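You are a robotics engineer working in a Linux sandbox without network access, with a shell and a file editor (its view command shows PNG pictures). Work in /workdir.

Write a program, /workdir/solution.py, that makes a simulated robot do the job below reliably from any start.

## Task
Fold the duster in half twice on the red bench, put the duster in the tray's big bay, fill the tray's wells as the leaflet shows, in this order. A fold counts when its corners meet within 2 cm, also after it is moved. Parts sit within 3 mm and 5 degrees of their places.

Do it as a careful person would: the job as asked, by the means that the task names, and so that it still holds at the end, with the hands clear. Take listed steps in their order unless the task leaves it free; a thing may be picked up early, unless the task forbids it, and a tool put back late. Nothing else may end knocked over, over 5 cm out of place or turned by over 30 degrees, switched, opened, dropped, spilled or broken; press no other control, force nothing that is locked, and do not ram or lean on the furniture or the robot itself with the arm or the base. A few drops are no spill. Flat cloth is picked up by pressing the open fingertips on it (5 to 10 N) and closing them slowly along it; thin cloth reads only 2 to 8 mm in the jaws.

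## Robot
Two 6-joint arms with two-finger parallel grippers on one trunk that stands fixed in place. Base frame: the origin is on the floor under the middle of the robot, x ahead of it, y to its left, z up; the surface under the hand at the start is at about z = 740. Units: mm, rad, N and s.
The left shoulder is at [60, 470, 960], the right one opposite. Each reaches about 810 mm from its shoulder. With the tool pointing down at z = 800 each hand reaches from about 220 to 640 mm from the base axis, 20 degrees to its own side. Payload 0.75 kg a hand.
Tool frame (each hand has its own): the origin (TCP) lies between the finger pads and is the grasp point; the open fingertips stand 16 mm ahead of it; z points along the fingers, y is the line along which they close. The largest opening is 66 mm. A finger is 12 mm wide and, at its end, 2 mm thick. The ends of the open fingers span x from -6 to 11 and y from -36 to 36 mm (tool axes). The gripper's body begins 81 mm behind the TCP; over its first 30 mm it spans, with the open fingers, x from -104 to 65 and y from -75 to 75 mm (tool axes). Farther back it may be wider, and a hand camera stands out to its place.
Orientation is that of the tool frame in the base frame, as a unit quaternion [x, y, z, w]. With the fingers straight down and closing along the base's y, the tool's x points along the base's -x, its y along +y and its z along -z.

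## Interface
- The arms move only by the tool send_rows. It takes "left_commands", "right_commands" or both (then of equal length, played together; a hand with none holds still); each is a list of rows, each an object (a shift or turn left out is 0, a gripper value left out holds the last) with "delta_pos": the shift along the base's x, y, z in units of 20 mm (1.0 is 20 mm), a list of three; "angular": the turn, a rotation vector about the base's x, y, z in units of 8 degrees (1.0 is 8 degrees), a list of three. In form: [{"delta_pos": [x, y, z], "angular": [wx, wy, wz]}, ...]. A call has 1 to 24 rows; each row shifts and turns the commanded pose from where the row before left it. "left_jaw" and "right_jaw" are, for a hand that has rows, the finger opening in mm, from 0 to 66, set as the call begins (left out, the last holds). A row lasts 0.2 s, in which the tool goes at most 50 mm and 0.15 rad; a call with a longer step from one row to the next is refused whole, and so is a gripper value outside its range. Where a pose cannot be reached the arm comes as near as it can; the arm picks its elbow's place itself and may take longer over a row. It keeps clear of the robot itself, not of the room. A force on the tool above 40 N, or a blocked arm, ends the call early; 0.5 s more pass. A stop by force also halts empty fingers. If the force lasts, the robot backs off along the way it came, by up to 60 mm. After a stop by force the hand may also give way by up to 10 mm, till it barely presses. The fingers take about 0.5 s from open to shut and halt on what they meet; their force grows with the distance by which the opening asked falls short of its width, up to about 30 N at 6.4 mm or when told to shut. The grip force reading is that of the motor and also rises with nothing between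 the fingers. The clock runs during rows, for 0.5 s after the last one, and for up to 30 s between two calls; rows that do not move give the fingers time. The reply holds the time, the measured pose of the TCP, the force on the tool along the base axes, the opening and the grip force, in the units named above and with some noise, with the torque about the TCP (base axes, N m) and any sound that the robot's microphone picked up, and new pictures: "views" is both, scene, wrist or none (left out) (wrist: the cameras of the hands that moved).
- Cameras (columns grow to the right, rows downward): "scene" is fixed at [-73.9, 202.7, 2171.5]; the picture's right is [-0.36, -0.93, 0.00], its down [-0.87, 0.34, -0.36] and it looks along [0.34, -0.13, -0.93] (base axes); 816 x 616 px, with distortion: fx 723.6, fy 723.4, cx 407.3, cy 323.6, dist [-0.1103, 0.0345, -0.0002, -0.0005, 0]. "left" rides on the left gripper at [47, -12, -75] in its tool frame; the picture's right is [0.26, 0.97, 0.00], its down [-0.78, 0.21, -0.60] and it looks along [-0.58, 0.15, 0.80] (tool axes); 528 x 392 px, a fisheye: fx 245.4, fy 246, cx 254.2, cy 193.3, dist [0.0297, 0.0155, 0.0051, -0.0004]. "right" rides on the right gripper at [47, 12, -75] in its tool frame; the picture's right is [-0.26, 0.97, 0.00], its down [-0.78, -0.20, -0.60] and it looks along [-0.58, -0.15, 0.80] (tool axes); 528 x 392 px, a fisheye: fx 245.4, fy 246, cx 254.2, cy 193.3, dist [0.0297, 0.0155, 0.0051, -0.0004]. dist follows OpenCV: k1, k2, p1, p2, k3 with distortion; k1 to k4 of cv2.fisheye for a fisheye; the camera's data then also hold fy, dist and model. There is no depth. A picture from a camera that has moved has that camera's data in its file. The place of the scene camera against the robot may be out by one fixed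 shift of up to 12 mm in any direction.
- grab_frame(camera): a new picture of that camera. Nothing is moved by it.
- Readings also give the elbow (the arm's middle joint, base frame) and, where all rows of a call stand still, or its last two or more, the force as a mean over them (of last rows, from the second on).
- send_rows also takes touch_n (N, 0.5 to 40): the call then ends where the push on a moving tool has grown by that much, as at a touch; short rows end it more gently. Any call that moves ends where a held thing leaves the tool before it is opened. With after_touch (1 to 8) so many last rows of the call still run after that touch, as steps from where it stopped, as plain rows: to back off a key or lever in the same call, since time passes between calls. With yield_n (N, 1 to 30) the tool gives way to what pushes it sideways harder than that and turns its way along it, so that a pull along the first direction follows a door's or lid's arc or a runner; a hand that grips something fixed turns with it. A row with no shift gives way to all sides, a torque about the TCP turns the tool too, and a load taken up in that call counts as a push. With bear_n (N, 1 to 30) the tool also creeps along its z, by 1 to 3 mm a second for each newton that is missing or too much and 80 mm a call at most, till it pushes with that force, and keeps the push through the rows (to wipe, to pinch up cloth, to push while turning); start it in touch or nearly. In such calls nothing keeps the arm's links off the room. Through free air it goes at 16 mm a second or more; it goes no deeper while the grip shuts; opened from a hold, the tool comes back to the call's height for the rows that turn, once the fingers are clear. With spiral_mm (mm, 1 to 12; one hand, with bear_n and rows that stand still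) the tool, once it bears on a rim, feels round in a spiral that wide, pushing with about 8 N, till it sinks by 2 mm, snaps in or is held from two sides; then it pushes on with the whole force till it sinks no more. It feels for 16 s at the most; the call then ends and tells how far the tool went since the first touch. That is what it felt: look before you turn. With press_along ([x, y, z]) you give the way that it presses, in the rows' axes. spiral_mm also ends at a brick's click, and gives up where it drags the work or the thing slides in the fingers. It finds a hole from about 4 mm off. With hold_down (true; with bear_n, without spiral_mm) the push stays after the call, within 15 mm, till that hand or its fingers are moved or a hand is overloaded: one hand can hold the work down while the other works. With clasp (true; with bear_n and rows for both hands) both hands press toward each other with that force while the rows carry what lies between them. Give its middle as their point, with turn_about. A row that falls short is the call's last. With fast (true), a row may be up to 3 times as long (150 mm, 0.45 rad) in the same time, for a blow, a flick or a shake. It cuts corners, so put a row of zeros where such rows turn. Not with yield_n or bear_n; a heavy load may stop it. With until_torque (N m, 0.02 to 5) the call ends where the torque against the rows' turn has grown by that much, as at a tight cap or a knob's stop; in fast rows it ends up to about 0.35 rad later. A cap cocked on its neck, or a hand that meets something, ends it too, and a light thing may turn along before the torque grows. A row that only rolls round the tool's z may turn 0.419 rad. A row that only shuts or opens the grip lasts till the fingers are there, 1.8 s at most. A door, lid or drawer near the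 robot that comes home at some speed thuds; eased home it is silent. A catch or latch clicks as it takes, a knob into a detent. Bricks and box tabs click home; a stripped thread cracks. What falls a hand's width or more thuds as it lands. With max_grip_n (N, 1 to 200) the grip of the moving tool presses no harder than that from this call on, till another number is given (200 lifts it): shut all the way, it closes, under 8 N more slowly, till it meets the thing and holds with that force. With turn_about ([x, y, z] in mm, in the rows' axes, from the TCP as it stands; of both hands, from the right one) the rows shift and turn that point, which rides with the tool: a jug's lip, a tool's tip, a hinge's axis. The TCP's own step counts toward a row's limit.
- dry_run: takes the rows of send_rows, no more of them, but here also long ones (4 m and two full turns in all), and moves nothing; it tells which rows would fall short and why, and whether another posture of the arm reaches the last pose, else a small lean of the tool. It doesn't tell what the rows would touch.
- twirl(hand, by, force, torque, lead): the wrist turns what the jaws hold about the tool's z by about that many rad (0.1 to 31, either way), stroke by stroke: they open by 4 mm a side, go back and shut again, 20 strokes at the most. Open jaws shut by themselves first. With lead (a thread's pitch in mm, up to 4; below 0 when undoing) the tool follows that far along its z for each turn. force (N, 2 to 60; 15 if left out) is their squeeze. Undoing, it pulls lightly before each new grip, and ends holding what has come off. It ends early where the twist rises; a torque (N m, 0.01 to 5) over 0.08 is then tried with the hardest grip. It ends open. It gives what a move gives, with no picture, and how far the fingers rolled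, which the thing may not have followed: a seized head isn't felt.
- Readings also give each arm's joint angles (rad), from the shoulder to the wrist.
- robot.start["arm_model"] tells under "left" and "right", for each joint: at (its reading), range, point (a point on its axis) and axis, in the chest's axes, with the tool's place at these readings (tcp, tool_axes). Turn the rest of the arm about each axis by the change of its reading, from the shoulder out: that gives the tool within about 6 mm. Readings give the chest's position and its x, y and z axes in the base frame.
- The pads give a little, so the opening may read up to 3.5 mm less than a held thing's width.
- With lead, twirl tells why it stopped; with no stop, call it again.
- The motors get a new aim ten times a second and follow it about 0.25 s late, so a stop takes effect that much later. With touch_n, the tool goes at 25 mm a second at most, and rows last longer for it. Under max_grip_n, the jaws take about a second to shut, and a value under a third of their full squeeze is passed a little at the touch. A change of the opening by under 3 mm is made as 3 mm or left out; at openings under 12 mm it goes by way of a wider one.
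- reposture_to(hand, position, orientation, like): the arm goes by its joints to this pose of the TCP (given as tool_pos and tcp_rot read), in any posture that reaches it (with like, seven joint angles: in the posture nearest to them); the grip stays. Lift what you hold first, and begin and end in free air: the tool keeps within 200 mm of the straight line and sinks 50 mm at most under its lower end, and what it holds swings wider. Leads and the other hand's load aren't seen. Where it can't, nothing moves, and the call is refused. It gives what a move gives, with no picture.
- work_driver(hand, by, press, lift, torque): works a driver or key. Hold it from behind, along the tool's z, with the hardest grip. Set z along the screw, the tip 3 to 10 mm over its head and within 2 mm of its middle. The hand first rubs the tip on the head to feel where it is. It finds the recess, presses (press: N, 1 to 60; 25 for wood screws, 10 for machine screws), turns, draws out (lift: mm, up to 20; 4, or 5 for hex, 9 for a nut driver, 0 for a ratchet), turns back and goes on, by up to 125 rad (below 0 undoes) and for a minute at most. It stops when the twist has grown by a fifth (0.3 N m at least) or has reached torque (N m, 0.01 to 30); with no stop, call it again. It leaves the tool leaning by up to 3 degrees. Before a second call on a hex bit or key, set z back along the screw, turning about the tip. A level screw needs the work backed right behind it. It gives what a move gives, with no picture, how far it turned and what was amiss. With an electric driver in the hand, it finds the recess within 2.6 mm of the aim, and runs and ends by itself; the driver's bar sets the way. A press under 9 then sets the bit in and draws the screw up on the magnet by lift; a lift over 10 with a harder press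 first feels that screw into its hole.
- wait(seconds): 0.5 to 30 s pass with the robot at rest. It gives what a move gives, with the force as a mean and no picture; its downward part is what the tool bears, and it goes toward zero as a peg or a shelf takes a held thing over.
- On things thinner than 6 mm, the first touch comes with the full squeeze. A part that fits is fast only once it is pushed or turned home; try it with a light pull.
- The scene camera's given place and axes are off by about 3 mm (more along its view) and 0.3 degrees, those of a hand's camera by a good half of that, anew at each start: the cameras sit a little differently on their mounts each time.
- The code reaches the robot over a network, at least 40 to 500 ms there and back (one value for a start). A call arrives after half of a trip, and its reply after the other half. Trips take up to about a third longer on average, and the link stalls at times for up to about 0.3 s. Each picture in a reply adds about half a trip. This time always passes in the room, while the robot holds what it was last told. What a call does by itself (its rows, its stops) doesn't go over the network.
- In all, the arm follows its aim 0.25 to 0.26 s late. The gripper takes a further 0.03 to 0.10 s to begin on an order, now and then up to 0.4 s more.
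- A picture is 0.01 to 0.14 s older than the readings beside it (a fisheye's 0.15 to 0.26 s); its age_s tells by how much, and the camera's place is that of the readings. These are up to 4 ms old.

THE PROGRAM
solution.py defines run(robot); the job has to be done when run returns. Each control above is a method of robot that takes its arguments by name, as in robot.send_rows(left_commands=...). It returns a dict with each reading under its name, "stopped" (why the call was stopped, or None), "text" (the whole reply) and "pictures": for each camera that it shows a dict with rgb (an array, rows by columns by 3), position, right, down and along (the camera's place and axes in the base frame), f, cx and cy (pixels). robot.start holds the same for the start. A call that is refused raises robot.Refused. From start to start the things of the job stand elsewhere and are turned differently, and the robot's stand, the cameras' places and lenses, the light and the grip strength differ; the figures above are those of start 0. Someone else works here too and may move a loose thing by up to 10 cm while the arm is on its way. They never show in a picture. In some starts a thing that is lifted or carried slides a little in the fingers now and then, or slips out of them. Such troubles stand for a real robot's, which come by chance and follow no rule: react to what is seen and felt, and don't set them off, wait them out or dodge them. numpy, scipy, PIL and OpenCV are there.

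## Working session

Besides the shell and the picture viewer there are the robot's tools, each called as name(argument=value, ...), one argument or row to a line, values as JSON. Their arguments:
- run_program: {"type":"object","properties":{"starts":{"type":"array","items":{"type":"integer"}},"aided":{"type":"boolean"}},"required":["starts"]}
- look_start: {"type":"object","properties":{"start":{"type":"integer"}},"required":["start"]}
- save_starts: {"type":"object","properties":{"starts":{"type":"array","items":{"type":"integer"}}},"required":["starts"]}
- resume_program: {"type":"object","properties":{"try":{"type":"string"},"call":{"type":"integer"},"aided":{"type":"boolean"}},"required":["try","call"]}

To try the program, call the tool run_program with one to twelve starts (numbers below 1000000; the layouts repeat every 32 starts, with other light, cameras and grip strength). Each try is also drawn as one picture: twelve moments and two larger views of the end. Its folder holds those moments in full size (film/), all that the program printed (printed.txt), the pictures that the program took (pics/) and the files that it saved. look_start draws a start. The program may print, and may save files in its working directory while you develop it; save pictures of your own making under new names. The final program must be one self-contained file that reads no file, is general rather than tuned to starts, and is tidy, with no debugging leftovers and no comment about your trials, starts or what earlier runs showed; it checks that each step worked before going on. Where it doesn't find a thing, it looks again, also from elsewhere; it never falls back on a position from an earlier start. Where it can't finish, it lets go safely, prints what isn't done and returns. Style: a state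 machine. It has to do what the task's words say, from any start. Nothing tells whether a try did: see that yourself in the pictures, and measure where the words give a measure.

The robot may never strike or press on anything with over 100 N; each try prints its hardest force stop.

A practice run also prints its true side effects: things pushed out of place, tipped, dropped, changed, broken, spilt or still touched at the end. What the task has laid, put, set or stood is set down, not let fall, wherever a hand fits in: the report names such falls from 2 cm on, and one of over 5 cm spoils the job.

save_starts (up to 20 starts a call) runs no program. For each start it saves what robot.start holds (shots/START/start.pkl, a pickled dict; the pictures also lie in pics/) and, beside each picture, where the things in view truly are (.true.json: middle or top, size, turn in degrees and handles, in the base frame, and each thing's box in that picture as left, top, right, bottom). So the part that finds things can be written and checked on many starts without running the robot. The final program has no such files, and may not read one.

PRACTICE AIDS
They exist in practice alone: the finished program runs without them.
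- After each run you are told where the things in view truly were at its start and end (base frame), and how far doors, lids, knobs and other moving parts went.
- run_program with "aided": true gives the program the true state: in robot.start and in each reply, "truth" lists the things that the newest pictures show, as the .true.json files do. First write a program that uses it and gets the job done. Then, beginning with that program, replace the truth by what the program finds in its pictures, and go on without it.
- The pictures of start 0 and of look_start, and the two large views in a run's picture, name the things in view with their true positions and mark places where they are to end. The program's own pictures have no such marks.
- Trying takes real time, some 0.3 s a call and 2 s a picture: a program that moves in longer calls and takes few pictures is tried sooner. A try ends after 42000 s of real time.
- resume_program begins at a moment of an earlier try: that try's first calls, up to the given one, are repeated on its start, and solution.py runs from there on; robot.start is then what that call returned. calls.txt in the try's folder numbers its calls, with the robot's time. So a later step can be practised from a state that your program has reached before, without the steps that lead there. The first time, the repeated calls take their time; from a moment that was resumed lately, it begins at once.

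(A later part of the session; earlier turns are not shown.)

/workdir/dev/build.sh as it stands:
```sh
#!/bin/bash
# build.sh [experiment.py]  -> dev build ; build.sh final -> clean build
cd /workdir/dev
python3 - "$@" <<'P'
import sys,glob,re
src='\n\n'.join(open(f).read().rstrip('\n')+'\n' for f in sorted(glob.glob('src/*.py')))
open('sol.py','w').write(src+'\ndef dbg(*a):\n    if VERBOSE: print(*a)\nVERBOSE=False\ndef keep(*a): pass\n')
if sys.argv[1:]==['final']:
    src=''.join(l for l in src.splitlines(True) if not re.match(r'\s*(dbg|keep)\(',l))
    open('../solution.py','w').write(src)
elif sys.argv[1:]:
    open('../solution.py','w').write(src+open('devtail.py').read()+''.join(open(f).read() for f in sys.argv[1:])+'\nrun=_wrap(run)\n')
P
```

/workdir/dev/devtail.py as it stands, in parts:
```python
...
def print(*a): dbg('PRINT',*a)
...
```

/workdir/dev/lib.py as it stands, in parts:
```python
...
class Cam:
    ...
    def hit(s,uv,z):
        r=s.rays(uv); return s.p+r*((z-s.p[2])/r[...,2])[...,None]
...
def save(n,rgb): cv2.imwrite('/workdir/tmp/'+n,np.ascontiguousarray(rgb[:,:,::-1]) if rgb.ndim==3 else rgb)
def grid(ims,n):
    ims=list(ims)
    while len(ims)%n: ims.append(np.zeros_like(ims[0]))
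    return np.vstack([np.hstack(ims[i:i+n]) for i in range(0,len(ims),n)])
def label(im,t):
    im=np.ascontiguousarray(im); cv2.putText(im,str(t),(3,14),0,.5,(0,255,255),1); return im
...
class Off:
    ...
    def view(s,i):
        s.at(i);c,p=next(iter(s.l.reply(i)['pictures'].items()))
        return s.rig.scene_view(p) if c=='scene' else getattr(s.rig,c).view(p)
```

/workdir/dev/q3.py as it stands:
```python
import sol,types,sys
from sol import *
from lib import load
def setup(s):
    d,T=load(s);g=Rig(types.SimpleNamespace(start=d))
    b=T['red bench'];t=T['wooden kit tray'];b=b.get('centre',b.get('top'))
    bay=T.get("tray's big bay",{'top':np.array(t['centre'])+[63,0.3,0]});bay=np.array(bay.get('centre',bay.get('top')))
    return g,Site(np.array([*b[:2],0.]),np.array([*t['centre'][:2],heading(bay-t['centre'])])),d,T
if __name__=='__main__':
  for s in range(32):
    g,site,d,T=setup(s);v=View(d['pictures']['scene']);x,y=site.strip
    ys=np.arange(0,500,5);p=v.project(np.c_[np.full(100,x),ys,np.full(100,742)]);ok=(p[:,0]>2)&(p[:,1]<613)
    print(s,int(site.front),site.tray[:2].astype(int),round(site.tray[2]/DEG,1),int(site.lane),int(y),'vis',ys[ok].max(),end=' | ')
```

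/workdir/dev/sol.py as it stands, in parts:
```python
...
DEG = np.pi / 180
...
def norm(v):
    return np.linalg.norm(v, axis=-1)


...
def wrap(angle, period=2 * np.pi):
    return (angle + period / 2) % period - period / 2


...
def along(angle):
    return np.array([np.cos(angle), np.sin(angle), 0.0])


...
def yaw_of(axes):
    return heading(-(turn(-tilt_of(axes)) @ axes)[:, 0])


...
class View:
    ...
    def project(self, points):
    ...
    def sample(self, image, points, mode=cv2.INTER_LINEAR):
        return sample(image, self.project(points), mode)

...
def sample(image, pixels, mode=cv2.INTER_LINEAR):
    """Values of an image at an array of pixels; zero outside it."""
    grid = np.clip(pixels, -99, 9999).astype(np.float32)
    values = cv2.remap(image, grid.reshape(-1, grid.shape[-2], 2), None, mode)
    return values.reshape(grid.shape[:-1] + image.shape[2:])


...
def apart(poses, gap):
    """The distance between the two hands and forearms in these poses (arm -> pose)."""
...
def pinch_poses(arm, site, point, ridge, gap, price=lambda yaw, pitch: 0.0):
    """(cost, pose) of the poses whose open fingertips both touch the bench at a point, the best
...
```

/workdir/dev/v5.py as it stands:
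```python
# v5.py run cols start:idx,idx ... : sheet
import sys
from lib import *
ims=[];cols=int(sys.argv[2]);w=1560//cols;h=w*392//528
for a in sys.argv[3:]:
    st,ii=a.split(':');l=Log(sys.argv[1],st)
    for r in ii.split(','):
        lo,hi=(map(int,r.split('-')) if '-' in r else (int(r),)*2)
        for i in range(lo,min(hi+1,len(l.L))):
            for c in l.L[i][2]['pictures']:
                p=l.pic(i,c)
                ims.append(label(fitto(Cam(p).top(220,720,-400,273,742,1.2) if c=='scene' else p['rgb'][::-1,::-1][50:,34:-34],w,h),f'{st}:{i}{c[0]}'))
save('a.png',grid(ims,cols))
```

run_program(
  starts=[0,1,2,3,6,7,8,10,12,15,22,24],
  aided=true,
)

```text
start 0: the program ran to its end; ended at 1550 s after 772 calls; force stops 0; side effects: none; picture: runs/051_start0/film.png
truly, at the start (base frame, mm): duster middle [460.0, 19.0, 753.0], its own corners [[466.0, 135.0, 741.0], [474.0, 25.0, 741.0], [545.0, -109.0, 741.0], [373.0, 38.0, 741.0]], 30% lying open; red bench top [590.0, 0.0, 740.0], turned -90.0 degrees; oil bottle middle [653.0, 193.0, 785.0], turned -113.0 degrees; beeswax tin middle [526.0, 196.0, 758.0], turned -110.0 degrees; soap bottle middle [447.0, 315.0, 785.0], turned -22.0 degrees; black filler stick middle [384.0, 401.0, 768.0], turned -100.0 degrees; red filler stick middle [318.0, 324.0, 768.0], turned 31.0 degrees; cream filler stick middle [546.0, 432.0, 768.0], turned 94.0 degrees; cork rubber middle [712.0, 349.0, 765.0], turned 48.0 degrees; wooden kit tray middle [468.0, -305.0, 756.0], turned -90.0 degrees
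truly, at the end (base frame, mm): duster middle [455.0, 47.0, 742.0], its own corners [[289.0, -94.0, 744.0], [556.0, -122.0, 753.0], [553.0, 191.0, 747.0], [324.0, 219.0, 743.0]], 87% lying open; red bench top [590.0, 0.0, 740.0], turned -90.0 degrees; tray's big bay top [531.0, -305.0, 748.0], turned -90.0 degrees; oil bottle middle [620.0, 373.0, 785.0], turned -103.0 degrees; beeswax tin middle [543.0, 333.0, 758.0], turned 144.0 degrees; soap bottle middle [461.0, 395.0, 785.0], turned -7.0 degrees; black filler stick middle [384.0, 401.0, 768.0], turned -100.0 degrees; red filler stick middle [317.0, 456.0, 768.0], turned 85.0 degrees; cream filler stick middle [546.0, 432.0, 768.0], turned 94.0 degrees; cork rubber middle [712.0, 349.0, 765.0], turned 48.0 degrees; wooden kit tray middle [468.0, -305.0, 756.0], turned -90.0 degrees

start 1: the program ran to its end; ended at 1511 s after 843 calls; force stops 0; side effects: none; picture: runs/051_start1/film.png
truly, at the start (base frame, mm): duster middle [446.0, 19.0, 756.0], its own corners [[381.0, 109.0, 741.0], [427.0, 23.0, 740.0], [535.0, -111.0, 741.0], [404.0, 47.0, 755.0]], 25% lying open; red bench top [590.0, 0.0, 740.0], turned -90.0 degrees; tray's big bay top [531.0, -305.0, 748.0], turned -90.0 degrees; oil bottle middle [349.0, 535.0, 785.0], turned -66.0 degrees; beeswax tin middle [296.0, 302.0, 758.0], turned 84.0 degrees; soap bottle middle [503.0, 524.0, 785.0], turned -138.0 degrees; black filler stick middle [569.0, 447.0, 768.0], turned 129.0 degrees; red filler stick middle [766.0, 416.0, 768.0], turned 10.0 degrees; cream filler stick middle [461.0, 318.0, 768.0], turned -81.0 degrees; cork rubber middle [309.0, 435.0, 765.0], turned -19.0 degrees; wooden kit tray middle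 [468.0, -305.0, 756.0], turned -90.0 degrees
truly, at the end (base frame, mm): duster middle [403.0, 45.0, 742.0], its own corners [[534.0, -134.0, 743.0], [246.0, -88.0, 741.0], [266.0, 213.0, 741.0], [557.0, 169.0, 753.0]], 94% lying open; red bench top [590.0, 0.0, 740.0], turned -90.0 degrees; tray's big bay top [531.0, -305.0, 748.0], turned -90.0 degrees; oil bottle middle [349.0, 535.0, 785.0], turned -66.0 degrees; beeswax tin middle [382.0, 357.0, 758.0], turned 106.0 degrees; soap bottle middle [503.0, 524.0, 785.0], turned -138.0 degrees; black filler stick middle [569.0, 447.0, 768.0], turned 129.0 degrees; red filler stick middle [766.0, 416.0, 768.0], turned 10.0 degrees; cream filler stick middle [462.0, 456.0, 768.0], turned -93.0 degrees; cork rubber middle [309.0, 435.0, 765.0], turned -19.0 degrees; wooden kit tray middle [468.0, -305.0, 756.0], turned -90.0 degrees

start 2: the program ran to its end; ended at 1628 s after 755 calls; force stops 0; side effects: none; picture: runs/051_start2/film.png
truly, at the start (base frame, mm): duster middle [424.0, 24.0, 756.0], its own corners [[374.0, 139.0, 741.0], [428.0, 52.0, 741.0], [540.0, -75.0, 741.0], [369.0, -31.0, 741.0]], 28% lying open; red bench top [590.0, 0.0, 740.0], turned -90.0 degrees; tray's big bay top [531.0, -305.0, 748.0], turned -90.0 degrees; oil bottle middle [562.0, 277.0, 785.0], turned 127.0 degrees; beeswax tin middle [434.0, 355.0, 758.0], turned -161.0 degrees; soap bottle middle [307.0, 137.0, 785.0], turned 36.0 degrees; black filler stick middle [438.0, 263.0, 768.0], turned -83.0 degrees; red filler stick middle [629.0, 354.0, 768.0], turned 22.0 degrees; cream filler stick middle [547.0, 397.0, 768.0], turned 122.0 degrees; cork rubber middle [761.0, 399.0, 765.0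], turned -66.0 degrees; wooden kit tray middle [468.0, -305.0, 756.0], turned -90.0 degrees
truly, at the end (base frame, mm): duster middle [497.0, 59.0, 747.0], its own corners [[558.0, -82.0, 749.0], [345.0, -71.0, 741.0], [426.0, 229.0, 741.0], [592.0, 152.0, 754.0]], 62% lying open; red bench top [590.0, 0.0, 740.0], turned -90.0 degrees; tray's big bay top [531.0, -305.0, 748.0], turned -90.0 degrees; oil bottle middle [520.0, 317.0, 785.0], turned 128.0 degrees; beeswax tin middle [434.0, 355.0, 758.0], turned -161.0 degrees; soap bottle middle [316.0, 359.0, 785.0], turned 61.0 degrees; black filler stick middle [437.0, 458.0, 768.0], turned -91.0 degrees; red filler stick middle [629.0, 354.0, 768.0], turned 22.0 degrees; cream filler stick middle [547.0, 397.0, 768.0], turned 122.0 degrees; cork rubber middle [761.0, 399.0, 765.0], turned -66.0 degrees; wooden kit tray middle [468.0, -305.0, 756.0], turned -90.0 degrees

start 3: the program ran to its end; ended at 1541 s after 760 calls; force stops 1, the hardest at 40 N; side effects: none; picture: runs/051_start3/film.png
truly, at the start (base frame, mm): duster middle [518.0, -63.0, 756.0], its own corners [[445.0, 23.0, 741.0], [501.0, -57.0, 740.0], [627.0, -187.0, 741.0], [463.0, -45.0, 743.0]], 27% lying open; red bench top [590.0, -100.0, 740.0], turned -90.0 degrees; tray's big bay top [531.0, -405.0, 748.0], turned -90.0 degrees; oil bottle middle [700.0, 301.0, 785.0], turned 159.0 degrees; beeswax tin middle [442.0, 166.0, 758.0], turned -165.0 degrees; soap bottle middle [307.0, 291.0, 785.0], turned 91.0 degrees; black filler stick middle [586.0, 153.0, 768.0], turned -157.0 degrees; red filler stick middle [641.0, 239.0, 768.0], turned 174.0 degrees; cream filler stick middle [658.0, 166.0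, 768.0], turned -71.0 degrees; cork rubber middle [484.0, 240.0, 765.0], turned 102.0 degrees; wooden kit tray middle [468.0, -405.0, 756.0], turned -90.0 degrees
truly, at the end (base frame, mm): duster middle [454.0, 32.0, 744.0], its own corners [[585.0, 181.0, 781.0], [535.0, -103.0, 750.0], [321.0, -138.0, 741.0], [313.0, 167.0, 753.0]], 80% lying open; red bench top [590.0, -100.0, 740.0], turned -90.0 degrees; tray's big bay top [531.0, -405.0, 748.0], turned -90.0 degrees; oil bottle middle [700.0, 301.0, 785.0], turned 159.0 degrees; beeswax tin middle [436.0, 360.0, 758.0], turned -122.0 degrees; soap bottle middle [316.0, 360.0, 785.0], turned 109.0 degrees; black filler stick middle [598.0, 459.0, 768.0], turned -91.0 degrees; red filler stick middle [676.0, 459.0, 768.0], turned 180.0 degrees; cream filler stick middle [656.0, 377.0, 768.0], turned -79.0 degrees; cork rubber middle [475.0, 460.0, 765.0], turned 88.0 degrees; wooden kit tray middle [468.0, -405.0, 756.0], turned -90.0 degrees

start 6: the program ran to its end; ended at 1607 s after 739 calls; force stops 0; side effects: none; picture: runs/051_start6/film.png
truly, at the start (base frame, mm): duster middle [509.0, -80.0, 757.0], its own corners [[474.0, 30.0, 741.0], [503.0, -68.0, 741.0], [572.0, -231.0, 741.0], [477.0, -55.0, 748.0]], 26% lying open; red bench top [590.0, -100.0, 740.0], turned -90.0 degrees; tray's big bay top [531.0, -405.0, 748.0], turned -90.0 degrees; oil bottle middle [542.0, 347.0, 785.0], turned 70.0 degrees; beeswax tin middle [394.0, 71.0, 758.0], turned 31.0 degrees; soap bottle middle [561.0, 267.0, 785.0], turned -111.0 degrees; black filler stick middle [503.0, 169.0, 768.0], turned -102.0 degrees; red filler stick middle [324.0, 51.0, 768.0], turned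 113.0 degrees; cream filler stick middle [348.0, 201.0, 768.0], turned 115.0 degrees; cork rubber middle [352.0, 289.0, 765.0], turned -64.0 degrees; wooden kit tray middle [468.0, -405.0, 756.0], turned -90.0 degrees
truly, at the end (base frame, mm): duster middle [455.0, 50.0, 745.0], its own corners [[594.0, -90.0, 749.0], [592.0, 185.0, 747.0], [372.0, 11.0, 741.0], [298.0, -45.0, 756.0]], 65% lying open; red bench top [590.0, -100.0, 740.0], turned -90.0 degrees; tray's big bay top [531.0, -405.0, 748.0], turned -90.0 degrees; oil bottle middle [542.0, 347.0, 785.0], turned 70.0 degrees; beeswax tin middle [577.0, 457.0, 758.0], turned 81.0 degrees; soap bottle middle [616.0, 378.0, 785.0], turned -91.0 degrees; black filler stick middle [494.0, 459.0, 768.0], turned -92.0 degrees; red filler stick middle [434.0, 359.0, 768.0], turned 164.0 degrees; cream filler stick middle [356.0, 378.0, 768.0], turned 162.0 degrees; cork rubber middle [354.0, 458.0, 765.0], turned -2.0 degrees; wooden kit tray middle [468.0, -405.0, 756.0], turned -90.0 degrees

start 7: the program ran to its end; ended at 1528 s after 730 calls; force stops 0; side effects: none; picture: runs/051_start7/film.png
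truly, at the start (base frame, mm): duster middle [546.0, -59.0, 755.0], its own corners [[518.0, 62.0, 741.0], [527.0, -48.0, 741.0], [599.0, -209.0, 741.0], [496.0, -30.0, 741.0]], 28% lying open; red bench top [590.0, -100.0, 740.0], turned -90.0 degrees; tray's big bay top [531.0, -405.0, 748.0], turned -90.0 degrees; oil bottle middle [466.0, 359.0, 785.0], turned -125.0 degrees; beeswax tin middle [400.0, 249.0, 758.0], turned 131.0 degrees; soap bottle middle [343.0, 121.0, 785.0], turned -89.0 degrees; black filler stick middle [297.0, 83.0, 768.0], turned -37.0 degrees; red filler stick middle [578.0, 194.0, 768.0], turned -107.0 degrees; cream filler stick middle [284.0, 295.0, 768.0], turned -112.0 degrees; cork rubber middle [652.0, 320.0, 765.0], turned -153.0 degrees; wooden kit tray middle [468.0, -405.0, 756.0], turned -90.0 degrees
truly, at the end (base frame, mm): duster middle [409.0, 37.0, 742.0], its own corners [[583.0, 174.0, 744.0], [278.0, 203.0, 745.0], [238.0, -97.0, 743.0], [530.0, -129.0, 759.0]], 93% lying open; red bench top [590.0, -100.0, 740.0], turned -90.0 degrees; tray's big bay top [531.0, -405.0, 748.0], turned -90.0 degrees; oil bottle middle [466.0, 359.0, 785.0], turned -125.0 degrees; soap bottle middle [416.0, 439.0, 785.0], turned -45.0 degrees; black filler stick middle [297.0, 379.0, 768.0], turned -113.0 degrees; red filler stick middle [577.0, 459.0, 768.0], turned -90.0 degrees; cream filler stick middle [315.0, 460.0, 768.0], turned -93.0 degrees; cork rubber middle [652.0, 320.0, 765.0], turned -153.0 degrees; wooden kit tray middle [468.0, -405.0, 756.0], turned -90.0 degrees

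start 8: the program ran to its end; ended at 1540 s after 781 calls; force stops 3, the hardest at 42 N; side effects: none; picture: runs/051_start8/film.png
truly, at the start (base frame, mm): duster middle [464.0, -52.0, 754.0], its own corners [[415.0, 53.0, 741.0], [449.0, -40.0, 741.0], [539.0, -192.0, 741.0], [389.0, -39.0, 741.0]], 30% lying open; red bench top [590.0, -50.0, 740.0], turned -90.0 degrees; tray's big bay top [531.0, -355.0, 748.0], turned -90.0 degrees; oil bottle middle [400.0, 338.0, 785.0], turned 55.0 degrees; beeswax tin middle [608.0, 210.0, 758.0], turned 46.0 degrees; soap bottle middle [370.0, 473.0, 785.0], turned 122.0 degrees; black filler stick middle [321.0, 300.0, 768.0], turned 111.0 degrees; red filler stick middle [473.0, 304.0, 768.0], turned 1.0 degrees; cream filler stick middle [670.0, 167.0, 768.0], turned 5.0 degrees; cork rubber middle [379.0, 192.0, 765.0], turned -99.0 degrees; wooden kit tray middle [468.0, -355.0, 756.0], turned -90.0 degrees
truly, at the end (base frame, mm): duster middle [439.0, 26.0, 743.0], its own corners [[269.0, 160.0, 748.0], [315.0, -145.0, 741.0], [586.0, -105.0, 749.0], [573.0, 197.0, 741.0]], 89% lying open; red bench top [590.0, -50.0, 740.0], turned -90.0 degrees; tray's big bay top [531.0, -355.0, 748.0], turned -90.0 degrees; oil bottle middle [513.0, 380.0, 785.0], turned 65.0 degrees; beeswax tin middle [614.0, 341.0, 758.0], turned 64.0 degrees; soap bottle middle [370.0, 473.0, 785.0], turned 122.0 degrees; black filler stick middle [311.0, 399.0, 768.0], turned 75.0 degrees; red filler stick middle [473.0, 460.0, 768.0], turned -2.0 degrees; cream filler stick middle [675.0, 462.0, 768.0], turned -18.0 degrees; cork rubber middle [431.0, 539.0, 765.0], turned -59.0 degrees; wooden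 kit tray middle [468.0, -355.0, 756.0], turned -90.0 degrees

start 10: the program ran to its end; ended at 1583 s after 740 calls; force stops 0; side effects: none; picture: runs/051_start10/film.png
truly, at the start (base frame, mm): duster middle [499.0, 65.0, 754.0], its own corners [[416.0, 141.0, 741.0], [467.0, 45.0, 741.0], [614.0, -48.0, 741.0], [439.0, 87.0, 763.0]], 28% lying open; red bench top [590.0, 0.0, 740.0], turned -90.0 degrees; tray's big bay top [531.0, -305.0, 748.0], turned -90.0 degrees; oil bottle middle [689.0, 176.0, 785.0], turned 150.0 degrees; beeswax tin middle [459.0, 516.0, 758.0], turned 24.0 degrees; soap bottle middle [603.0, 443.0, 785.0], turned 72.0 degrees; black filler stick middle [543.0, 288.0, 768.0], turned -166.0 degrees; red filler stick middle [363.0, 277.0, 768.0], turned 127.0 degrees; cream filler stick middle [579.0, 365.0, 768.0], turned 99.0 degrees; cork rubber middle [664.0, 379.0, 765.0], turned -111.0 degrees; wooden kit tray middle [468.0, -305.0, 756.0], turned -90.0 degrees
truly, at the end (base frame, mm): duster middle [447.0, 53.0, 743.0], its own corners [[298.0, 216.0, 741.0], [299.0, -96.0, 744.0], [598.0, -95.0, 751.0], [600.0, 172.0, 756.0]], 91% lying open; red bench top [590.0, 0.0, 740.0], turned -90.0 degrees; tray's big bay top [531.0, -305.0, 748.0], turned -90.0 degrees; oil bottle middle [689.0, 176.0, 785.0], turned 150.0 degrees; beeswax tin middle [459.0, 516.0, 758.0], turned 24.0 degrees; soap bottle middle [603.0, 443.0, 785.0], turned 72.0 degrees; black filler stick middle [515.0, 437.0, 768.0], turned 175.0 degrees; red filler stick middle [356.0, 460.0, 768.0], turned 179.0 degrees; cream filler stick middle [579.0, 365.0, 768.0], turned 99.0 degrees; cork rubber middle [664.0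, 379.0, 765.0], turned -111.0 degrees; wooden kit tray middle [468.0, -305.0, 756.0], turned -90.0 degrees

start 12: the program ran to its end; ended at 1697 s after 848 calls; force stops 0; side effects: none; picture: runs/051_start12/film.png
truly, at the start (base frame, mm): duster middle [470.0, -4.0, 755.0], its own corners [[437.0, 109.0, 741.0], [472.0, 14.0, 740.0], [531.0, -150.0, 741.0], [388.0, 0.0, 740.0]], 27% lying open; red bench top [590.0, 0.0, 740.0], turned -90.0 degrees; tray's big bay top [531.0, -305.0, 748.0], turned -90.0 degrees; oil bottle middle [346.0, 223.0, 785.0], turned 162.0 degrees; beeswax tin middle [572.0, 203.0, 758.0], turned 105.0 degrees; soap bottle middle [645.0, 260.0, 785.0], turned 106.0 degrees; black filler stick middle [409.0, 304.0, 768.0], turned 166.0 degrees; red filler stick middle [400.0, 239.0, 768.0], turned 155.0 degrees; cream filler stick middle [473.0, 355.0, 768.0], turned -91.0 degrees; cork rubber middle [543.0, 469.0, 765.0], turned 151.0 degrees; wooden kit tray middle [468.0, -305.0, 756.0], turned -90.0 degrees
truly, at the end (base frame, mm): duster middle [395.0, 125.0, 747.0], its own corners [[370.0, 207.0, 745.0], [384.0, 217.0, 741.0], [373.0, 222.0, 744.0], [378.0, 223.0, 744.0]], 24% lying open; red bench top [590.0, 0.0, 740.0], turned -90.0 degrees; tray's big bay top [531.0, -305.0, 748.0], turned -90.0 degrees; oil bottle middle [356.0, 360.0, 785.0], turned -177.0 degrees; beeswax tin middle [578.0, 339.0, 758.0], turned 111.0 degrees; soap bottle middle [674.0, 338.0, 785.0], turned 114.0 degrees; black filler stick middle [415.0, 458.0, 768.0], turned 178.0 degrees; red filler stick middle [334.0, 459.0, 768.0], turned -135.0 degrees; cream filler stick middle [473.0, 355.0, 768.0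], turned -91.0 degrees; cork rubber middle [543.0, 469.0, 765.0], turned 151.0 degrees; wooden kit tray middle [468.0, -305.0, 756.0], turned -90.0 degrees

start 15: the program ran to its end; ended at 1545 s after 698 calls; force stops 0; side effects: none; picture: runs/051_start15/film.png
truly, at the start (base frame, mm): duster middle [456.0, 40.0, 757.0], its own corners [[419.0, 146.0, 741.0], [447.0, 49.0, 741.0], [510.0, -114.0, 741.0], [407.0, 86.0, 743.0]], 27% lying open; red bench top [590.0, 0.0, 740.0], turned -90.0 degrees; tray's big bay top [531.0, -305.0, 748.0], turned -90.0 degrees; oil bottle middle [726.0, 278.0, 785.0], turned 133.0 degrees; beeswax tin middle [312.0, 276.0, 758.0], turned 134.0 degrees; soap bottle middle [534.0, 452.0, 785.0], turned -15.0 degrees; black filler stick middle [645.0, 395.0, 768.0], turned -81.0 degrees; red filler stick middle [324.0, 357.0, 768.0], turned 19.0 degrees; cream filler stick middle [486.0, 330.0, 768.0], turned -73.0 degrees; cork rubber middle [452.0, 254.0, 765.0], turned -163.0 degrees; wooden kit tray middle [468.0, -305.0, 756.0], turned -90.0 degrees
truly, at the end (base frame, mm): duster middle [450.0, 60.0, 743.0], its own corners [[607.0, -78.0, 741.0], [308.0, -75.0, 758.0], [319.0, 63.0, 741.0], [609.0, 163.0, 741.0]], 75% lying open; red bench top [590.0, 0.0, 740.0], turned -90.0 degrees; tray's big bay top [531.0, -305.0, 748.0], turned -90.0 degrees; oil bottle middle [726.0, 278.0, 785.0], turned 133.0 degrees; beeswax tin middle [395.0, 381.0, 758.0], turned 160.0 degrees; soap bottle middle [534.0, 452.0, 785.0], turned -15.0 degrees; black filler stick middle [645.0, 395.0, 768.0], turned -81.0 degrees; red filler stick middle [324.0, 357.0, 768.0], turned 19.0 degrees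; cream filler stick middle [454.0, 460.0, 768.0], turned -95.0 degrees; cork rubber middle [453.0, 541.0, 765.0], turned 170.0 degrees; wooden kit tray middle [468.0, -305.0, 756.0], turned -90.0 degrees

start 22: the program ran to its end; ended at 1642 s after 852 calls; force stops 0; side effects: none; picture: runs/051_start22/film.png
truly, at the start (base frame, mm): duster middle [506.0, 67.0, 755.0], its own corners [[482.0, 208.0, 742.0], [515.0, 98.0, 741.0], [614.0, -60.0, 741.0], [429.0, 93.0, 741.0]], 28% lying open; red bench top [590.0, 50.0, 740.0], turned -90.0 degrees; tray's big bay top [531.0, -255.0, 748.0], turned -90.0 degrees; oil bottle middle [442.0, 487.0, 785.0], turned 83.0 degrees; beeswax tin middle [616.0, 336.0, 758.0], turned 38.0 degrees; soap bottle middle [311.0, 432.0, 785.0], turned 178.0 degrees; black filler stick middle [522.0, 355.0, 768.0], turned 7.0 degrees; red filler stick middle [478.0, 411.0, 768.0], turned -10.0 degrees; cream filler stick middle [396.0, 343.0, 768.0], turned 170.0 degrees; cork rubber middle [633.0, 427.0, 765.0], turned 68.0 degrees; wooden kit tray middle [468.0, -255.0, 756.0], turned -90.0 degrees
truly, at the end (base frame, mm): duster middle [549.0, 31.0, 753.0], its own corners [[459.0, 125.0, 746.0], [501.0, 112.0, 750.0], [488.0, -119.0, 744.0], [606.0, -76.0, 752.0]], 26% lying open; oil bottle middle [442.0, 487.0, 785.0], turned 83.0 degrees; beeswax tin middle [616.0, 336.0, 758.0], turned 38.0 degrees; soap bottle middle [311.0, 432.0, 785.0], turned 178.0 degrees; black filler stick middle [522.0, 355.0, 768.0], turned 7.0 degrees; red filler stick middle [478.0, 411.0, 768.0], turned -10.0 degrees; cream filler stick middle [396.0, 343.0, 768.0], turned 170.0 degrees; cork rubber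 middle [633.0, 427.0, 765.0], turned 68.0 degrees; wooden kit tray middle [468.0, -255.0, 756.0], turned -90.0 degrees

start 24: the program ran to its end; ended at 1524 s after 738 calls; force stops 0; side effects: none; picture: runs/051_start24/film.png
truly, at the start (base frame, mm): duster middle [451.0, 9.0, 758.0], its own corners [[377.0, 108.0, 741.0], [442.0, 40.0, 741.0], [514.0, -133.0, 741.0], [383.0, 34.0, 747.0]], 27% lying open; red bench top [590.0, 0.0, 740.0], turned -90.0 degrees; tray's big bay top [531.0, -305.0, 748.0], turned -90.0 degrees; oil bottle middle [587.0, 505.0, 785.0], turned 15.0 degrees; beeswax tin middle [322.0, 267.0, 758.0], turned 168.0 degrees; soap bottle middle [384.0, 448.0, 785.0], turned -89.0 degrees; black filler stick middle [712.0, 379.0, 768.0], turned 149.0 degrees; red filler stick middle [492.0, 252.0, 768.0], turned 163.0 degrees; cream filler stick middle [612.0, 178.0, 768.0], turned 69.0 degrees; cork rubber middle [630.0, 272.0, 765.0], turned 65.0 degrees; wooden kit tray middle [468.0, -305.0, 756.0], turned -90.0 degrees
truly, at the end (base frame, mm): duster middle [416.0, 56.0, 742.0], its own corners [[283.0, 227.0, 741.0], [255.0, -77.0, 750.0], [551.0, -118.0, 741.0], [575.0, 184.0, 754.0]], 96% lying open; red bench top [590.0, 0.0, 740.0], turned -90.0 degrees; tray's big bay top [531.0, -305.0, 748.0], turned -90.0 degrees; oil bottle middle [587.0, 505.0, 785.0], turned 15.0 degrees; beeswax tin middle [321.0, 353.0, 758.0], turned 164.0 degrees; soap bottle middle [384.0, 448.0, 785.0], turned -89.0 degrees; black filler stick middle [712.0, 379.0, 768.0], turned 149.0 degrees; red filler stick middle [498.0, 452.0, 768.0], turned 178.0 degrees; cream filler stick middle [621.0, 432.0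, 768.0], turned 67.0 degrees; cork rubber middle [630.0, 272.0, 765.0], turned 65.0 degrees; wooden kit tray middle [468.0, -305.0, 756.0], turned -90.0 degrees
```

```bash
cd /workdir/dev; cat > r1.py <<'E'
import sys,json,glob,numpy as np,collections,re
def recs(run):
    for d in sorted(glob.glob(f'/workdir/runs/{int(run):03d}_start*')):
        for l in open(d+'/log.txt'):
            if '] REC' in l:
                r=json.loads(l.split('REC',1)[1]);r['s']=d.split('start')[1];r['i']=int(l[1:l.index(']')]);r['C']=np.array(r['C']);yield r
f=lambda v:','.join(str(int(round(x))) for x in v)
if __name__=='__main__':
  out=collections.defaultdict(list)
  for r in recs(sys.argv[1]):
    C=r['C']
    if r['tag']=='before': near=np.argsort(C[:,0])[:2];near=near[np.argsort(-C[near,1])];m=r['margin']
    if r['tag']=='pinched':
        out[r['v']].append(f"{r['s']}:{r['i']} m{m} g{r['gaps']}".replace(', ',','))
    if r['tag']=='over': out[r['v']][-1]+=' b'+f(r['blunt'])
    if r['tag']=='F1':
        far=[i for i in range(4) if i not in near];far=sorted(far,key=lambda i:-C[i,1])
        out[r['v']][-1]+=f" [{r['i']}] "+' | '.join(f(C[a]-C[b]) for a,b in zip(near,far))
  for v in sorted(out): print(v,*out[v],sep='\n  ')
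E
python3 r1.py 51; cat ../runs/051_*/log.txt | grep -o "STATE [a-z_]*\|PRINT.*" | sort | uniq -c | sort -rn | cut -c1-110
```

```text
A
  0:571 m16 g[1.4,0.8] b99,99
  1:166 m16 g[2.2,1.9] b2,55
  12:441 m36 g[1.7,0.0]
  12:691 m36 g[2.1,1.7] b2,2 [706] 26,-12,7 | 2,11,9
  22:518 m16 g[1.5,1.1] b1,3 [533] 19,-10,10 | 15,2,8
  3:354 m16 g[1.2,0.0]
  7:206 m16 g[0.0,1.8]
B
  10:282 m36 g[1.4,0.0]
  15:162 m16 g[1.7,0.0]
  22:140 m36 g[1.5,0.0]
  22:723 m36 g[0.0,0.0]
  3:439 m16 g[1.2,0.0]
  6:243 m36 g[0.0,0.0]
  7:262 m36 g[1.8,0.0]
C
  10:341 m16 g[0.0,0.0]
  12:225 m36 g[0.8,2.1]
  15:219 m16 g[1.7,1.7] b6,3 [234] 11,-18,3 | 6,-4,9
  2:411 m16 g[0.0,1.4]
  22:197 m16 g[0.0,0.0]
  22:780 m36 g[1.5,1.5] b3,4 [795] 16,0,-2 | 9,1,9
  24:313 m16 g[0.6,1.4] b4,99
  6:350 m16 g[0.0,0.0]
D
  0:221 m36 g[1.7,1.7] b1,1 [236] 5,-7,2 | 9,1,0
  0:728 m36 g[1.7,1.7] b1,1 [743] 0,-8,2 | 11,-3,13
  10:573 m16 g[1.6,1.8] b4,7 [588] 1,-1,5 | 12,-5,1
  12:404 m16 g[1.7,1.7] b99,2
  12:575 m16 g[2.3,1.7] b0,1 [590] 8,-3,0 | 17,1,3
  2:497 m36 g[1.6,2.2] b11,2 [512] 7,5,16 | 12,3,-2
  22:431 m36 g[1.9,1.5] b1,1 [446] 19,-2,1 | 9,0,9
  3:318 m16 g[1.9,1.9] b4,69
  8:558 m36 g[2.6,1.7] b3,7 [573] -1,-5,8 | 5,-1,6
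E
  0:650 m36 g[1.7,0.0]
  10:312 m16 g[0.0,1.4]
  15:191 m16 g[0.0,0.0]
  2:305 m36 g[1.1,1.6] b1,2 [320] 21,-6,11 | 16,9,1
  22:168 m16 g[0.0,0.0]
  22:751 m36 g[0.4,0.0]
  24:265 m36 g[1.8,0.0]
  3:467 m36 g[1.7,1.7] b14,5
  6:322 m36 g[0.0,0.0]
  7:290 m16 g[0.0,1.8]
F
  0:608 m16 g[1.7,0.3]
  10:254 m16 g[0.7,0.0]
  12:469 m16 g[2.3,0.0]
  12:747 m16 g[1.3,2.1] b6,3 [763] -2,-3,6 | 2,9,1
  22:111 m16 g[0.0,0.0]
  22:574 m16 g[1.5,1.5] b7,5 [591] 12,-2,6 | 11,-4,-4
  3:382 m16 g[1.2,1.2] b5,6 [398] 20,-36,-8 | 7,-6,2
  6:215 m16 g[0.0,1.8]
  7:234 m16 g[0.0,2.0]
G
  0:692 m16 g[2.5,2.0] b5,29
  1:258 m16 g[0.0,2.2]
  10:369 m16 g[2.2,2.2] b0,3 [386] -5,4,1 | -2,2,1
  12:299 m16 g[2.3,2.3] b1,1 [315] 26,6,0 | -1,10,-1
  12:539 m16 g[1.9,1.5] b3,12
  15:345 m16 g[2.3,2.3] b6,8 [362] -11,-3,2 | -8,0,-2
  2:439 m16 g[1.4,1.9] b2,1 [456] 31,-26,-4 | 32,3,2
  22:228 m16 g[2.3,1.5] b2,1 [245] -7,-10,5 | 11,-2,-1
  24:349 m16 g[0.0,2.2]
  3:262 m16 g[2.2,1.2] b2,8 [278] 14,-3,2 | 28,6,0
  6:378 m16 g[1.8,1.8] b4,9 [395] 2,-18,9 | -11,3,4
  8:269 m16 g[2.4,2.2] b1,3 [285] 3,2,1 | 12,5,1
    298 STATE read_duster
    188 STATE fold_once
    101 STATE spread
     96 PRINT fold_once: the hands can't get at the duster's edges
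     67 STATE shake_out
     48 STATE clear_lane
     30 PRINT fold_once: empty
     23 STATE fold_again
     23 STATE check_strip
     19 PRINT fold_once: the hands can't get over the duster's corners
     13 STATE find_parts
     12 STATE survey
     12 PRINT Not done: the duster is not folded and in the big bay; the beeswax tin is not in its well; the s
      8 PRINT shake_out: the left hand can't get at the duster's corner
      8 PRINT fold_once: the duster's trailing edge did not lie flat
      6 PRINT shake_out: the right hand can't get at the duster's corner
      4 PRINT shake_out: the right hand does not hold the duster
      4 PRINT fold_once: the duster's edge is not where it should be
      2 PRINT spread: the left hand does not hold the duster
      2 PRINT shake_out: the duster could not be lifted
      1 PRINT shake_out: the left hand does not hold the duster
      1 PRINT fold_once: the duster is not in view
      1 PRINT clear_lane: the left hand has no way to grasp the black filler stick
```

```bash
cd /workdir/dev; cat > r2.py <<'E'
from r1 import *
for r in recs(sys.argv[1]):
    C=r['C']
    if r['tag']=='before': near=np.argsort(C[:,0])[:2];near=near[np.argsort(-C[near,1])]
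    if r['tag']=='strip':
        far=sorted([i for i in range(4) if i not in near],key=lambda i:-C[i,1]);o=[far[0],near[0],near[1],far[1]];print(r['s'],r['i'],r['p'],f(C[o[1]]-C[o[0]]),'|',f(C[o[2]]-C[o[3]]))
    if r['tag'] in('F2','S','near','W0','W1'):
        D=np.linalg.norm(C[:,None]-C,axis=-1);print('   ',r['tag'],r['i'],f(C[o[0]]),':',' | '.join(f(C[k]-C[o[0]]) for k in o[1:]),' max',round(D.max()))
E
python3 r2.py 51; grep -h "  wipe " ../runs/051_*/log.txt | head -12
```

```text
0 245 [34, 24, 65, 0, 744] 5,-7,2 | 9,1,0
    F2 263 297,251,743 : 6,-6,1 | 31,-24,37 | -32,-204,-2  max 207
    S 275 286,312,742 : 6,-3,2 | 20,-19,29 | -51,-215,-3  max 221
10 395 [34, 24, 35, 0, 744] -5,4,1 | -2,2,1
    F2 412 309,264,741 : -7,4,5 | 8,10,24 | 8,-5,14  max 27
    near 432 381,181,741 : -6,6,4 | 8,8,16 | 2,-7,10  max 20
    W0 442 378,183,741 : -6,5,2 | 5,8,6 | 0,-7,6  max 16
    W1 454 376,181,741 : -6,6,2 | 5,9,5 | -2,-6,6  max 17
10 597 [34, 24, 35, 1, 741] 1,-1,5 | 12,-5,1
    F2 615 313,285,747 : 9,-1,12 | 24,-5,13 | 12,-9,19  max 28
    near 635 368,187,747 : 7,-3,12 | 23,-12,13 | 7,-16,18  max 29
    W0 645 367,194,744 : 8,1,8 | 22,-2,10 | -1,-3,9  max 24
    W1 656 368,197,744 : 7,2,7 | 21,0,8 | -1,-2,7  max 22
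12 772 [42, 32, 35, 0, 741] -2,-3,6 | 2,9,1
    F2 789 307,265,741 : -6,-1,6 | 7,-5,20 | 0,-22,16  max 27
    S 800 307,304,741 : -6,0,5 | 6,-10,28 | -3,-17,19  max 30
    near 820 384,214,741 : -12,3,4 | -4,-10,28 | -14,-16,19  max 30
    W0 830 380,210,740 : -11,4,3 | -9,8,4 | -16,-9,5  max 19
    W1 842 384,217,741 : -11,5,3 | -6,6,3 | -14,-10,4  max 18
15 371 [42, 32, 65, 1, 741] -11,-3,2 | -8,0,-2
    F2 389 301,258,741 : -14,1,1 | -32,-9,3 | 41,-36,35  max 84
    S 401 294,287,741 : -17,3,1 | -35,-7,2 | 1,-1,10  max 37
    near 421 365,210,741 : -15,7,1 | -27,2,0 | 7,-12,7  max 37
    W0 431 365,211,741 : -14,12,0 | -29,7,0 | -6,-13,4  max 31
    W1 442 363,208,741 : -15,12,0 | -29,8,0 | -9,-12,4  max 30
22 254 [34, 24, 65, 0, 744] -7,-10,5 | 11,-2,-1
    F2 271 324,275,741 : -15,-3,3 | -14,-24,10 | 11,-33,5  max 40
    S 285 320,316,741 : -15,-3,3 | -18,-23,5 | 3,-26,4  max 30
    near 306 390,220,741 : -16,3,3 | -27,-16,4 | -11,-28,4  max 32
    W0 316 389,220,741 : -15,3,2 | -26,-17,4 | -14,-29,4  max 32
    W1 327 387,223,741 : -15,3,1 | -25,-20,4 | -12,-32,4  max 35
22 600 [34, 24, 65, 1, 741] 12,-2,6 | 11,-4,-4
    F2 618 282,266,741 : 11,0,9 | 12,29,7 | 48,-38,17  max 77
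    near 638 348,184,741 : 9,-3,7 | 22,23,6 | 32,-55,16  max 79
    W0 648 346,184,741 : 9,-2,4 | 20,25,3 | 8,16,0  max 32
    W1 659 344,184,741 : 9,-1,4 | 19,27,3 | 6,20,0  max 33
8 294 [42, 32, 65, 0, 744] 3,2,1 | 12,5,1
    F2 312 301,247,741 : -2,3,1 | 16,2,24 | 11,-16,23  max 32
    S 324 297,311,741 : -2,2,1 | 17,1,20 | 7,-16,20  max 28
    near 344 359,219,741 : -2,3,1 | 15,-6,22 | 2,-18,21  max 29
    W0 354 358,218,741 : -2,3,1 | 18,0,10 | 3,-7,11  max 22
    W1 365 359,218,741 : -3,3,1 | 17,2,6 | 2,-5,9  max 21
8 582 [42, 32, 35, 1, 744] -1,-5,8 | 5,-1,6
    F2 601 305,254,741 : 0,-2,6 | 23,8,21 | 5,-12,9  max 32
    S 613 302,322,741 : 0,-2,6 | 16,-10,32 | 2,-13,5  max 37
    near 634 374,225,741 : -1,-2,5 | 13,-12,29 | -7,-14,5  max 34
    W0 644 369,224,741 : -2,-1,3 | 17,2,6 | -10,-10,4  max 30
    W1 659 400,309,741 : -2,-1,3 | 18,3,6 | -9,-8,2  max 29
[436]   wipe [387.5 103.5 746. ] [-3.5  3.3  1.8]
[437]   wipe [390.7 149.5 744.6] [ 4.7 -3.3 -1.9]
[448]   wipe [405.3  96.6 748. ] [-3.6  3.4  1.8]
[449]   wipe [414.5 144.9 744.7] [ 4.7 -2.7 -1.7]
[639]   wipe [377.2 103.5 745.2] [-3.   3.4  1.5]
[640]   wipe [384.3 149.9 743.6] [ 4.8 -3.4  0.7]
[650]   wipe [396.8  94.9 744.2] [-2.5  3.9  3.2]
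[651]   wipe [406.1 139.  744.1] [ 4.3 -4.6  0.5]
[824]   wipe [372.3 127.8 745.5] [-2.4  3.1  2.5]
[825]   wipe [382.7 170.6 745. ] [ 4.  -4.6  2.4]
[836]   wipe [391.1 118.6 746.1] [-3.7  3.8  4.3]
[837]   wipe [402.8 159.9 746. ] [ 3.8 -6.5  1.4]
```

```bash
cd /workdir/dev; python3 v5.py 51 4 0:235-236,742-743 10:587-588 12:589-590 2:511-512 22:445-446
```

```text
(no output)
```

View /workdir/tmp/a.png

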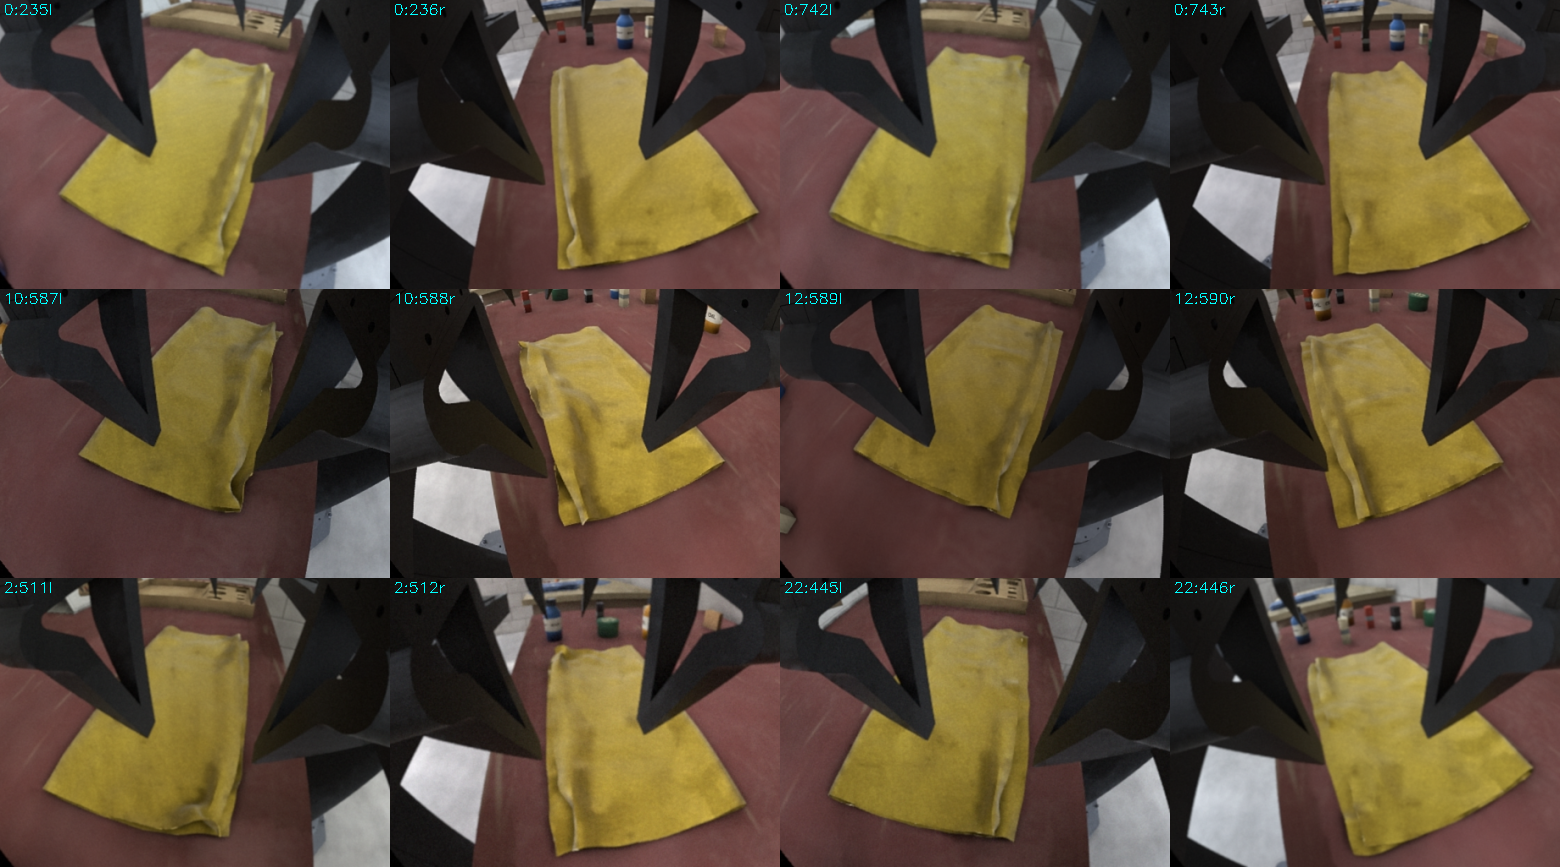

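```bash
cd /workdir/dev; sed -n '/^class Off/,$p' lib.py; cat > v6.py <<'E'
# v6.py run cols start:i,... : top-down rectified crop round the true corners
import sys
from lib import *
from r1 import recs
R=list(recs(sys.argv[1]));ims=[];cols=int(sys.argv[2]);w=1560//cols
for a in sys.argv[3:]:
    st,ii=a.split(':');o=Off(sys.argv[1],st)
    for i in map(int,ii.split(',')):
        v=o.view(i);C=[r for r in R if r['s']==st and r['i']>=i][0]['C'];C=C[np.linalg.norm((C-v.tool[0])[:,:2],axis=1)<140];m=C.mean(0)
        t=np.linspace(50,-50,w);X,Y=np.meshgrid(m[0]+20+t,m[1]-20*np.sign(m[1]-100)+t,indexing='ij')
        im=v.sample(v.rgb,np.dstack([X,Y,X*0+744]),cv2.INTER_CUBIC).copy()
        for c in C:
            q=v.hit(v.project(c[None]),744)[0];cv2.circle(im,(int(abs(Y[0]-q[1]).argmin()),int(abs(X[:,0]-q[0]).argmin())),3,(0,0,255),1)
        ims.append(label(im,f'{st}:{i}'))
save('a.png',grid(ims,cols))
E
./build.sh; python3 v6.py 51 6 10:412,454,615,656 12:789,842 15:389,442 22:271,327,618,659 8:312,365,601,644
```

```text
class Off:
    "offline rig with the calibration of a run"
    def __init__(s,n,st,cal=None):
        import sol,types
        s.l=l=Log(n,st);c=[x for x in (Log(cal,st) if cal else l).S if x[2]=='calib'][-1][3:]
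        s.rig=g=sol.Rig(types.SimpleNamespace(start=l.reply(0)))
        g.scene_error=np.array(c[2])
        for a,e in zip(g.arms,c[3:]): a.error=np.array(e)
        s.site=sol.Site(np.array(c[0]),np.array(c[1]))
    def at(s,i):
        while 'left_tool_pos' not in s.l.L[i][2]: i-=1
        for a in s.rig.arms: a.read(s.l.L[i][2]);a.resync()
    def view(s,i):
        s.at(i);c,p=next(iter(s.l.reply(i)['pictures'].items()))
        return s.rig.scene_view(p) if c=='scene' else getattr(s.rig,c).view(p)
```

View /workdir/tmp/a.png

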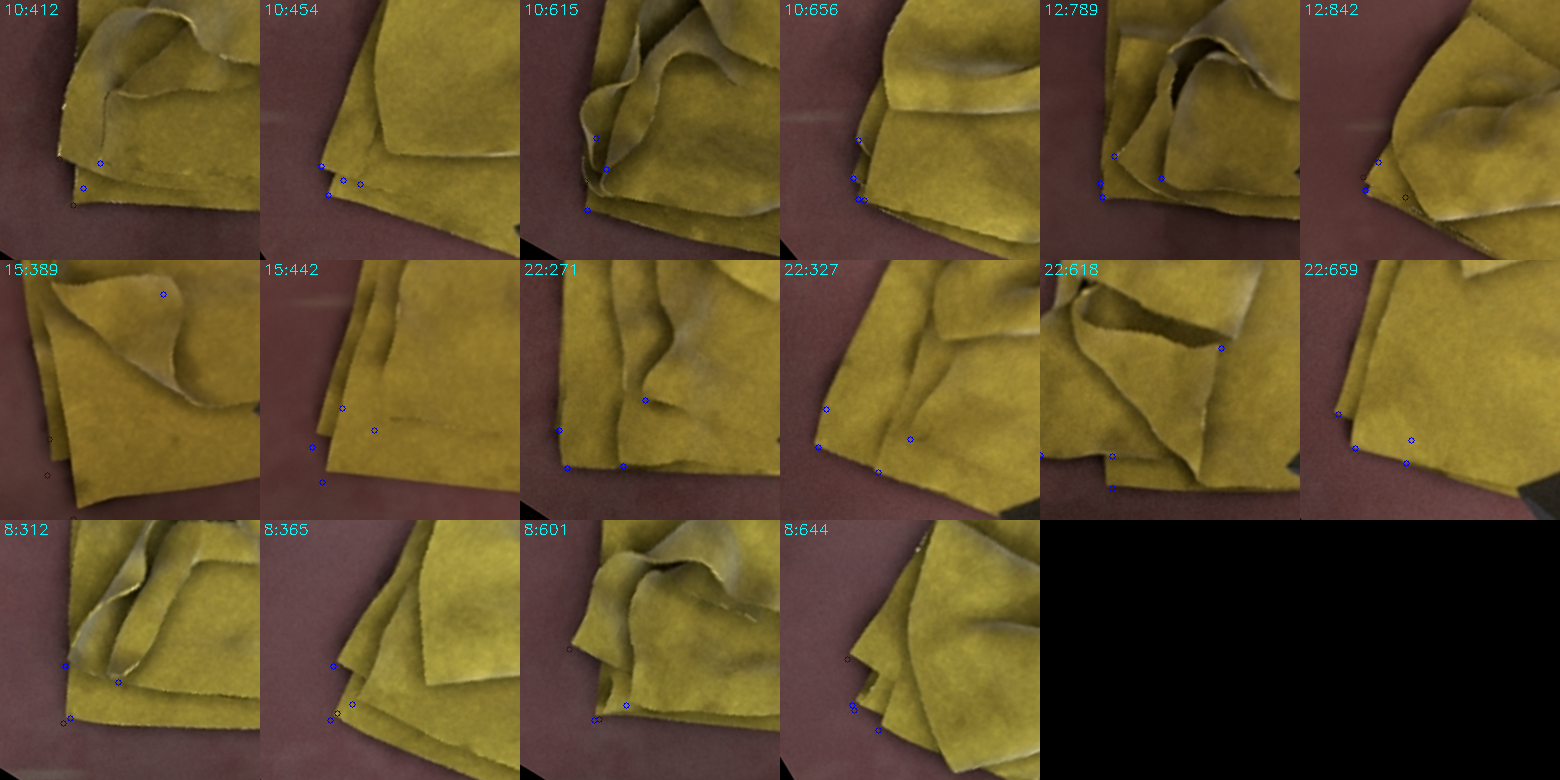

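```bash
cd /workdir/dev; cat > q5.py <<'E'
from q3 import *
for st,xs in ((22,(285,310)),(4,(310,330)),(9,(360,))):
  g,site,d,T=setup(st);L,R=g.arms;way,ahead=along(np.pi/2),along(0)
  print(st,site.front,site.tray[1]+116)
  for x in xs:
   for y in (-110,-80,-50,-20):
    out=[]
    for m0,m1 in ((22,15),(16,10)):
      ch={a:[c for c in pinch_poses(a,site,np.array([x+dx,y+11,742]),0,42,lambda yw,p:8*wrap(yw,np.pi)**2)] for a,dx in ((L,m0),(R,155-m1))}
      best=None
      for (c0,p0),(c1,p1) in sorted(itertools.product(ch[L],ch[R]),key=lambda q:q[0][0]+q[1][0])[:1500]:
        if apart({L:p0,R:p1},42)>10: best=[(round(yaw_of(p[1])/DEG),round(np.arcsin(p[1][:,2]@along(yaw_of(p[1])))/DEG)) for p in (p0,p1)];break
      out.append(best)
    print('  ',x,y,out)
E
python3 q5.py
```

```text
22 240.0 -139.0
   285 -110 [None, None]
   285 -80 [None, None]
   285 -50 [None, None]
   285 -20 [None, None]
   310 -110 [None, None]
   310 -80 [[(0, 35), (0, 0)], [(0, 28), (0, 0)]]
   310 -50 [[(0, 35), (0, 0)], [(0, 28), (0, 0)]]
   310 -20 [None, None]
4 290.0 -289.0
   310 -110 [[(-12, 28), (0, -7)], [(-12, 28), (0, 0)]]
   310 -80 [[(0, 35), (0, 0)], [(0, 28), (0, 0)]]
   310 -50 [[(0, 35), (0, 0)], [(0, 28), (0, 0)]]
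   310 -20 [None, None]
   330 -110 [[(-12, 35), (0, 0)], [(-12, 35), (0, 0)]]
   330 -80 [[(0, 35), (0, 0)], [(0, 35), (0, 7)]]
   330 -50 [None, [(0, 35), (12, 7)]]
   330 -20 [None, None]
9 340.0 -239.0
   360 -110 [[(-12, 42), (0, 7)], [(-12, 42), (0, 7)]]
   360 -80 [[(-12, 42), (0, 7)], [(-12, 42), (0, 14)]]
   360 -50 [None, [(0, 42), (24, 14)]]
   360 -20 [None, None]
```

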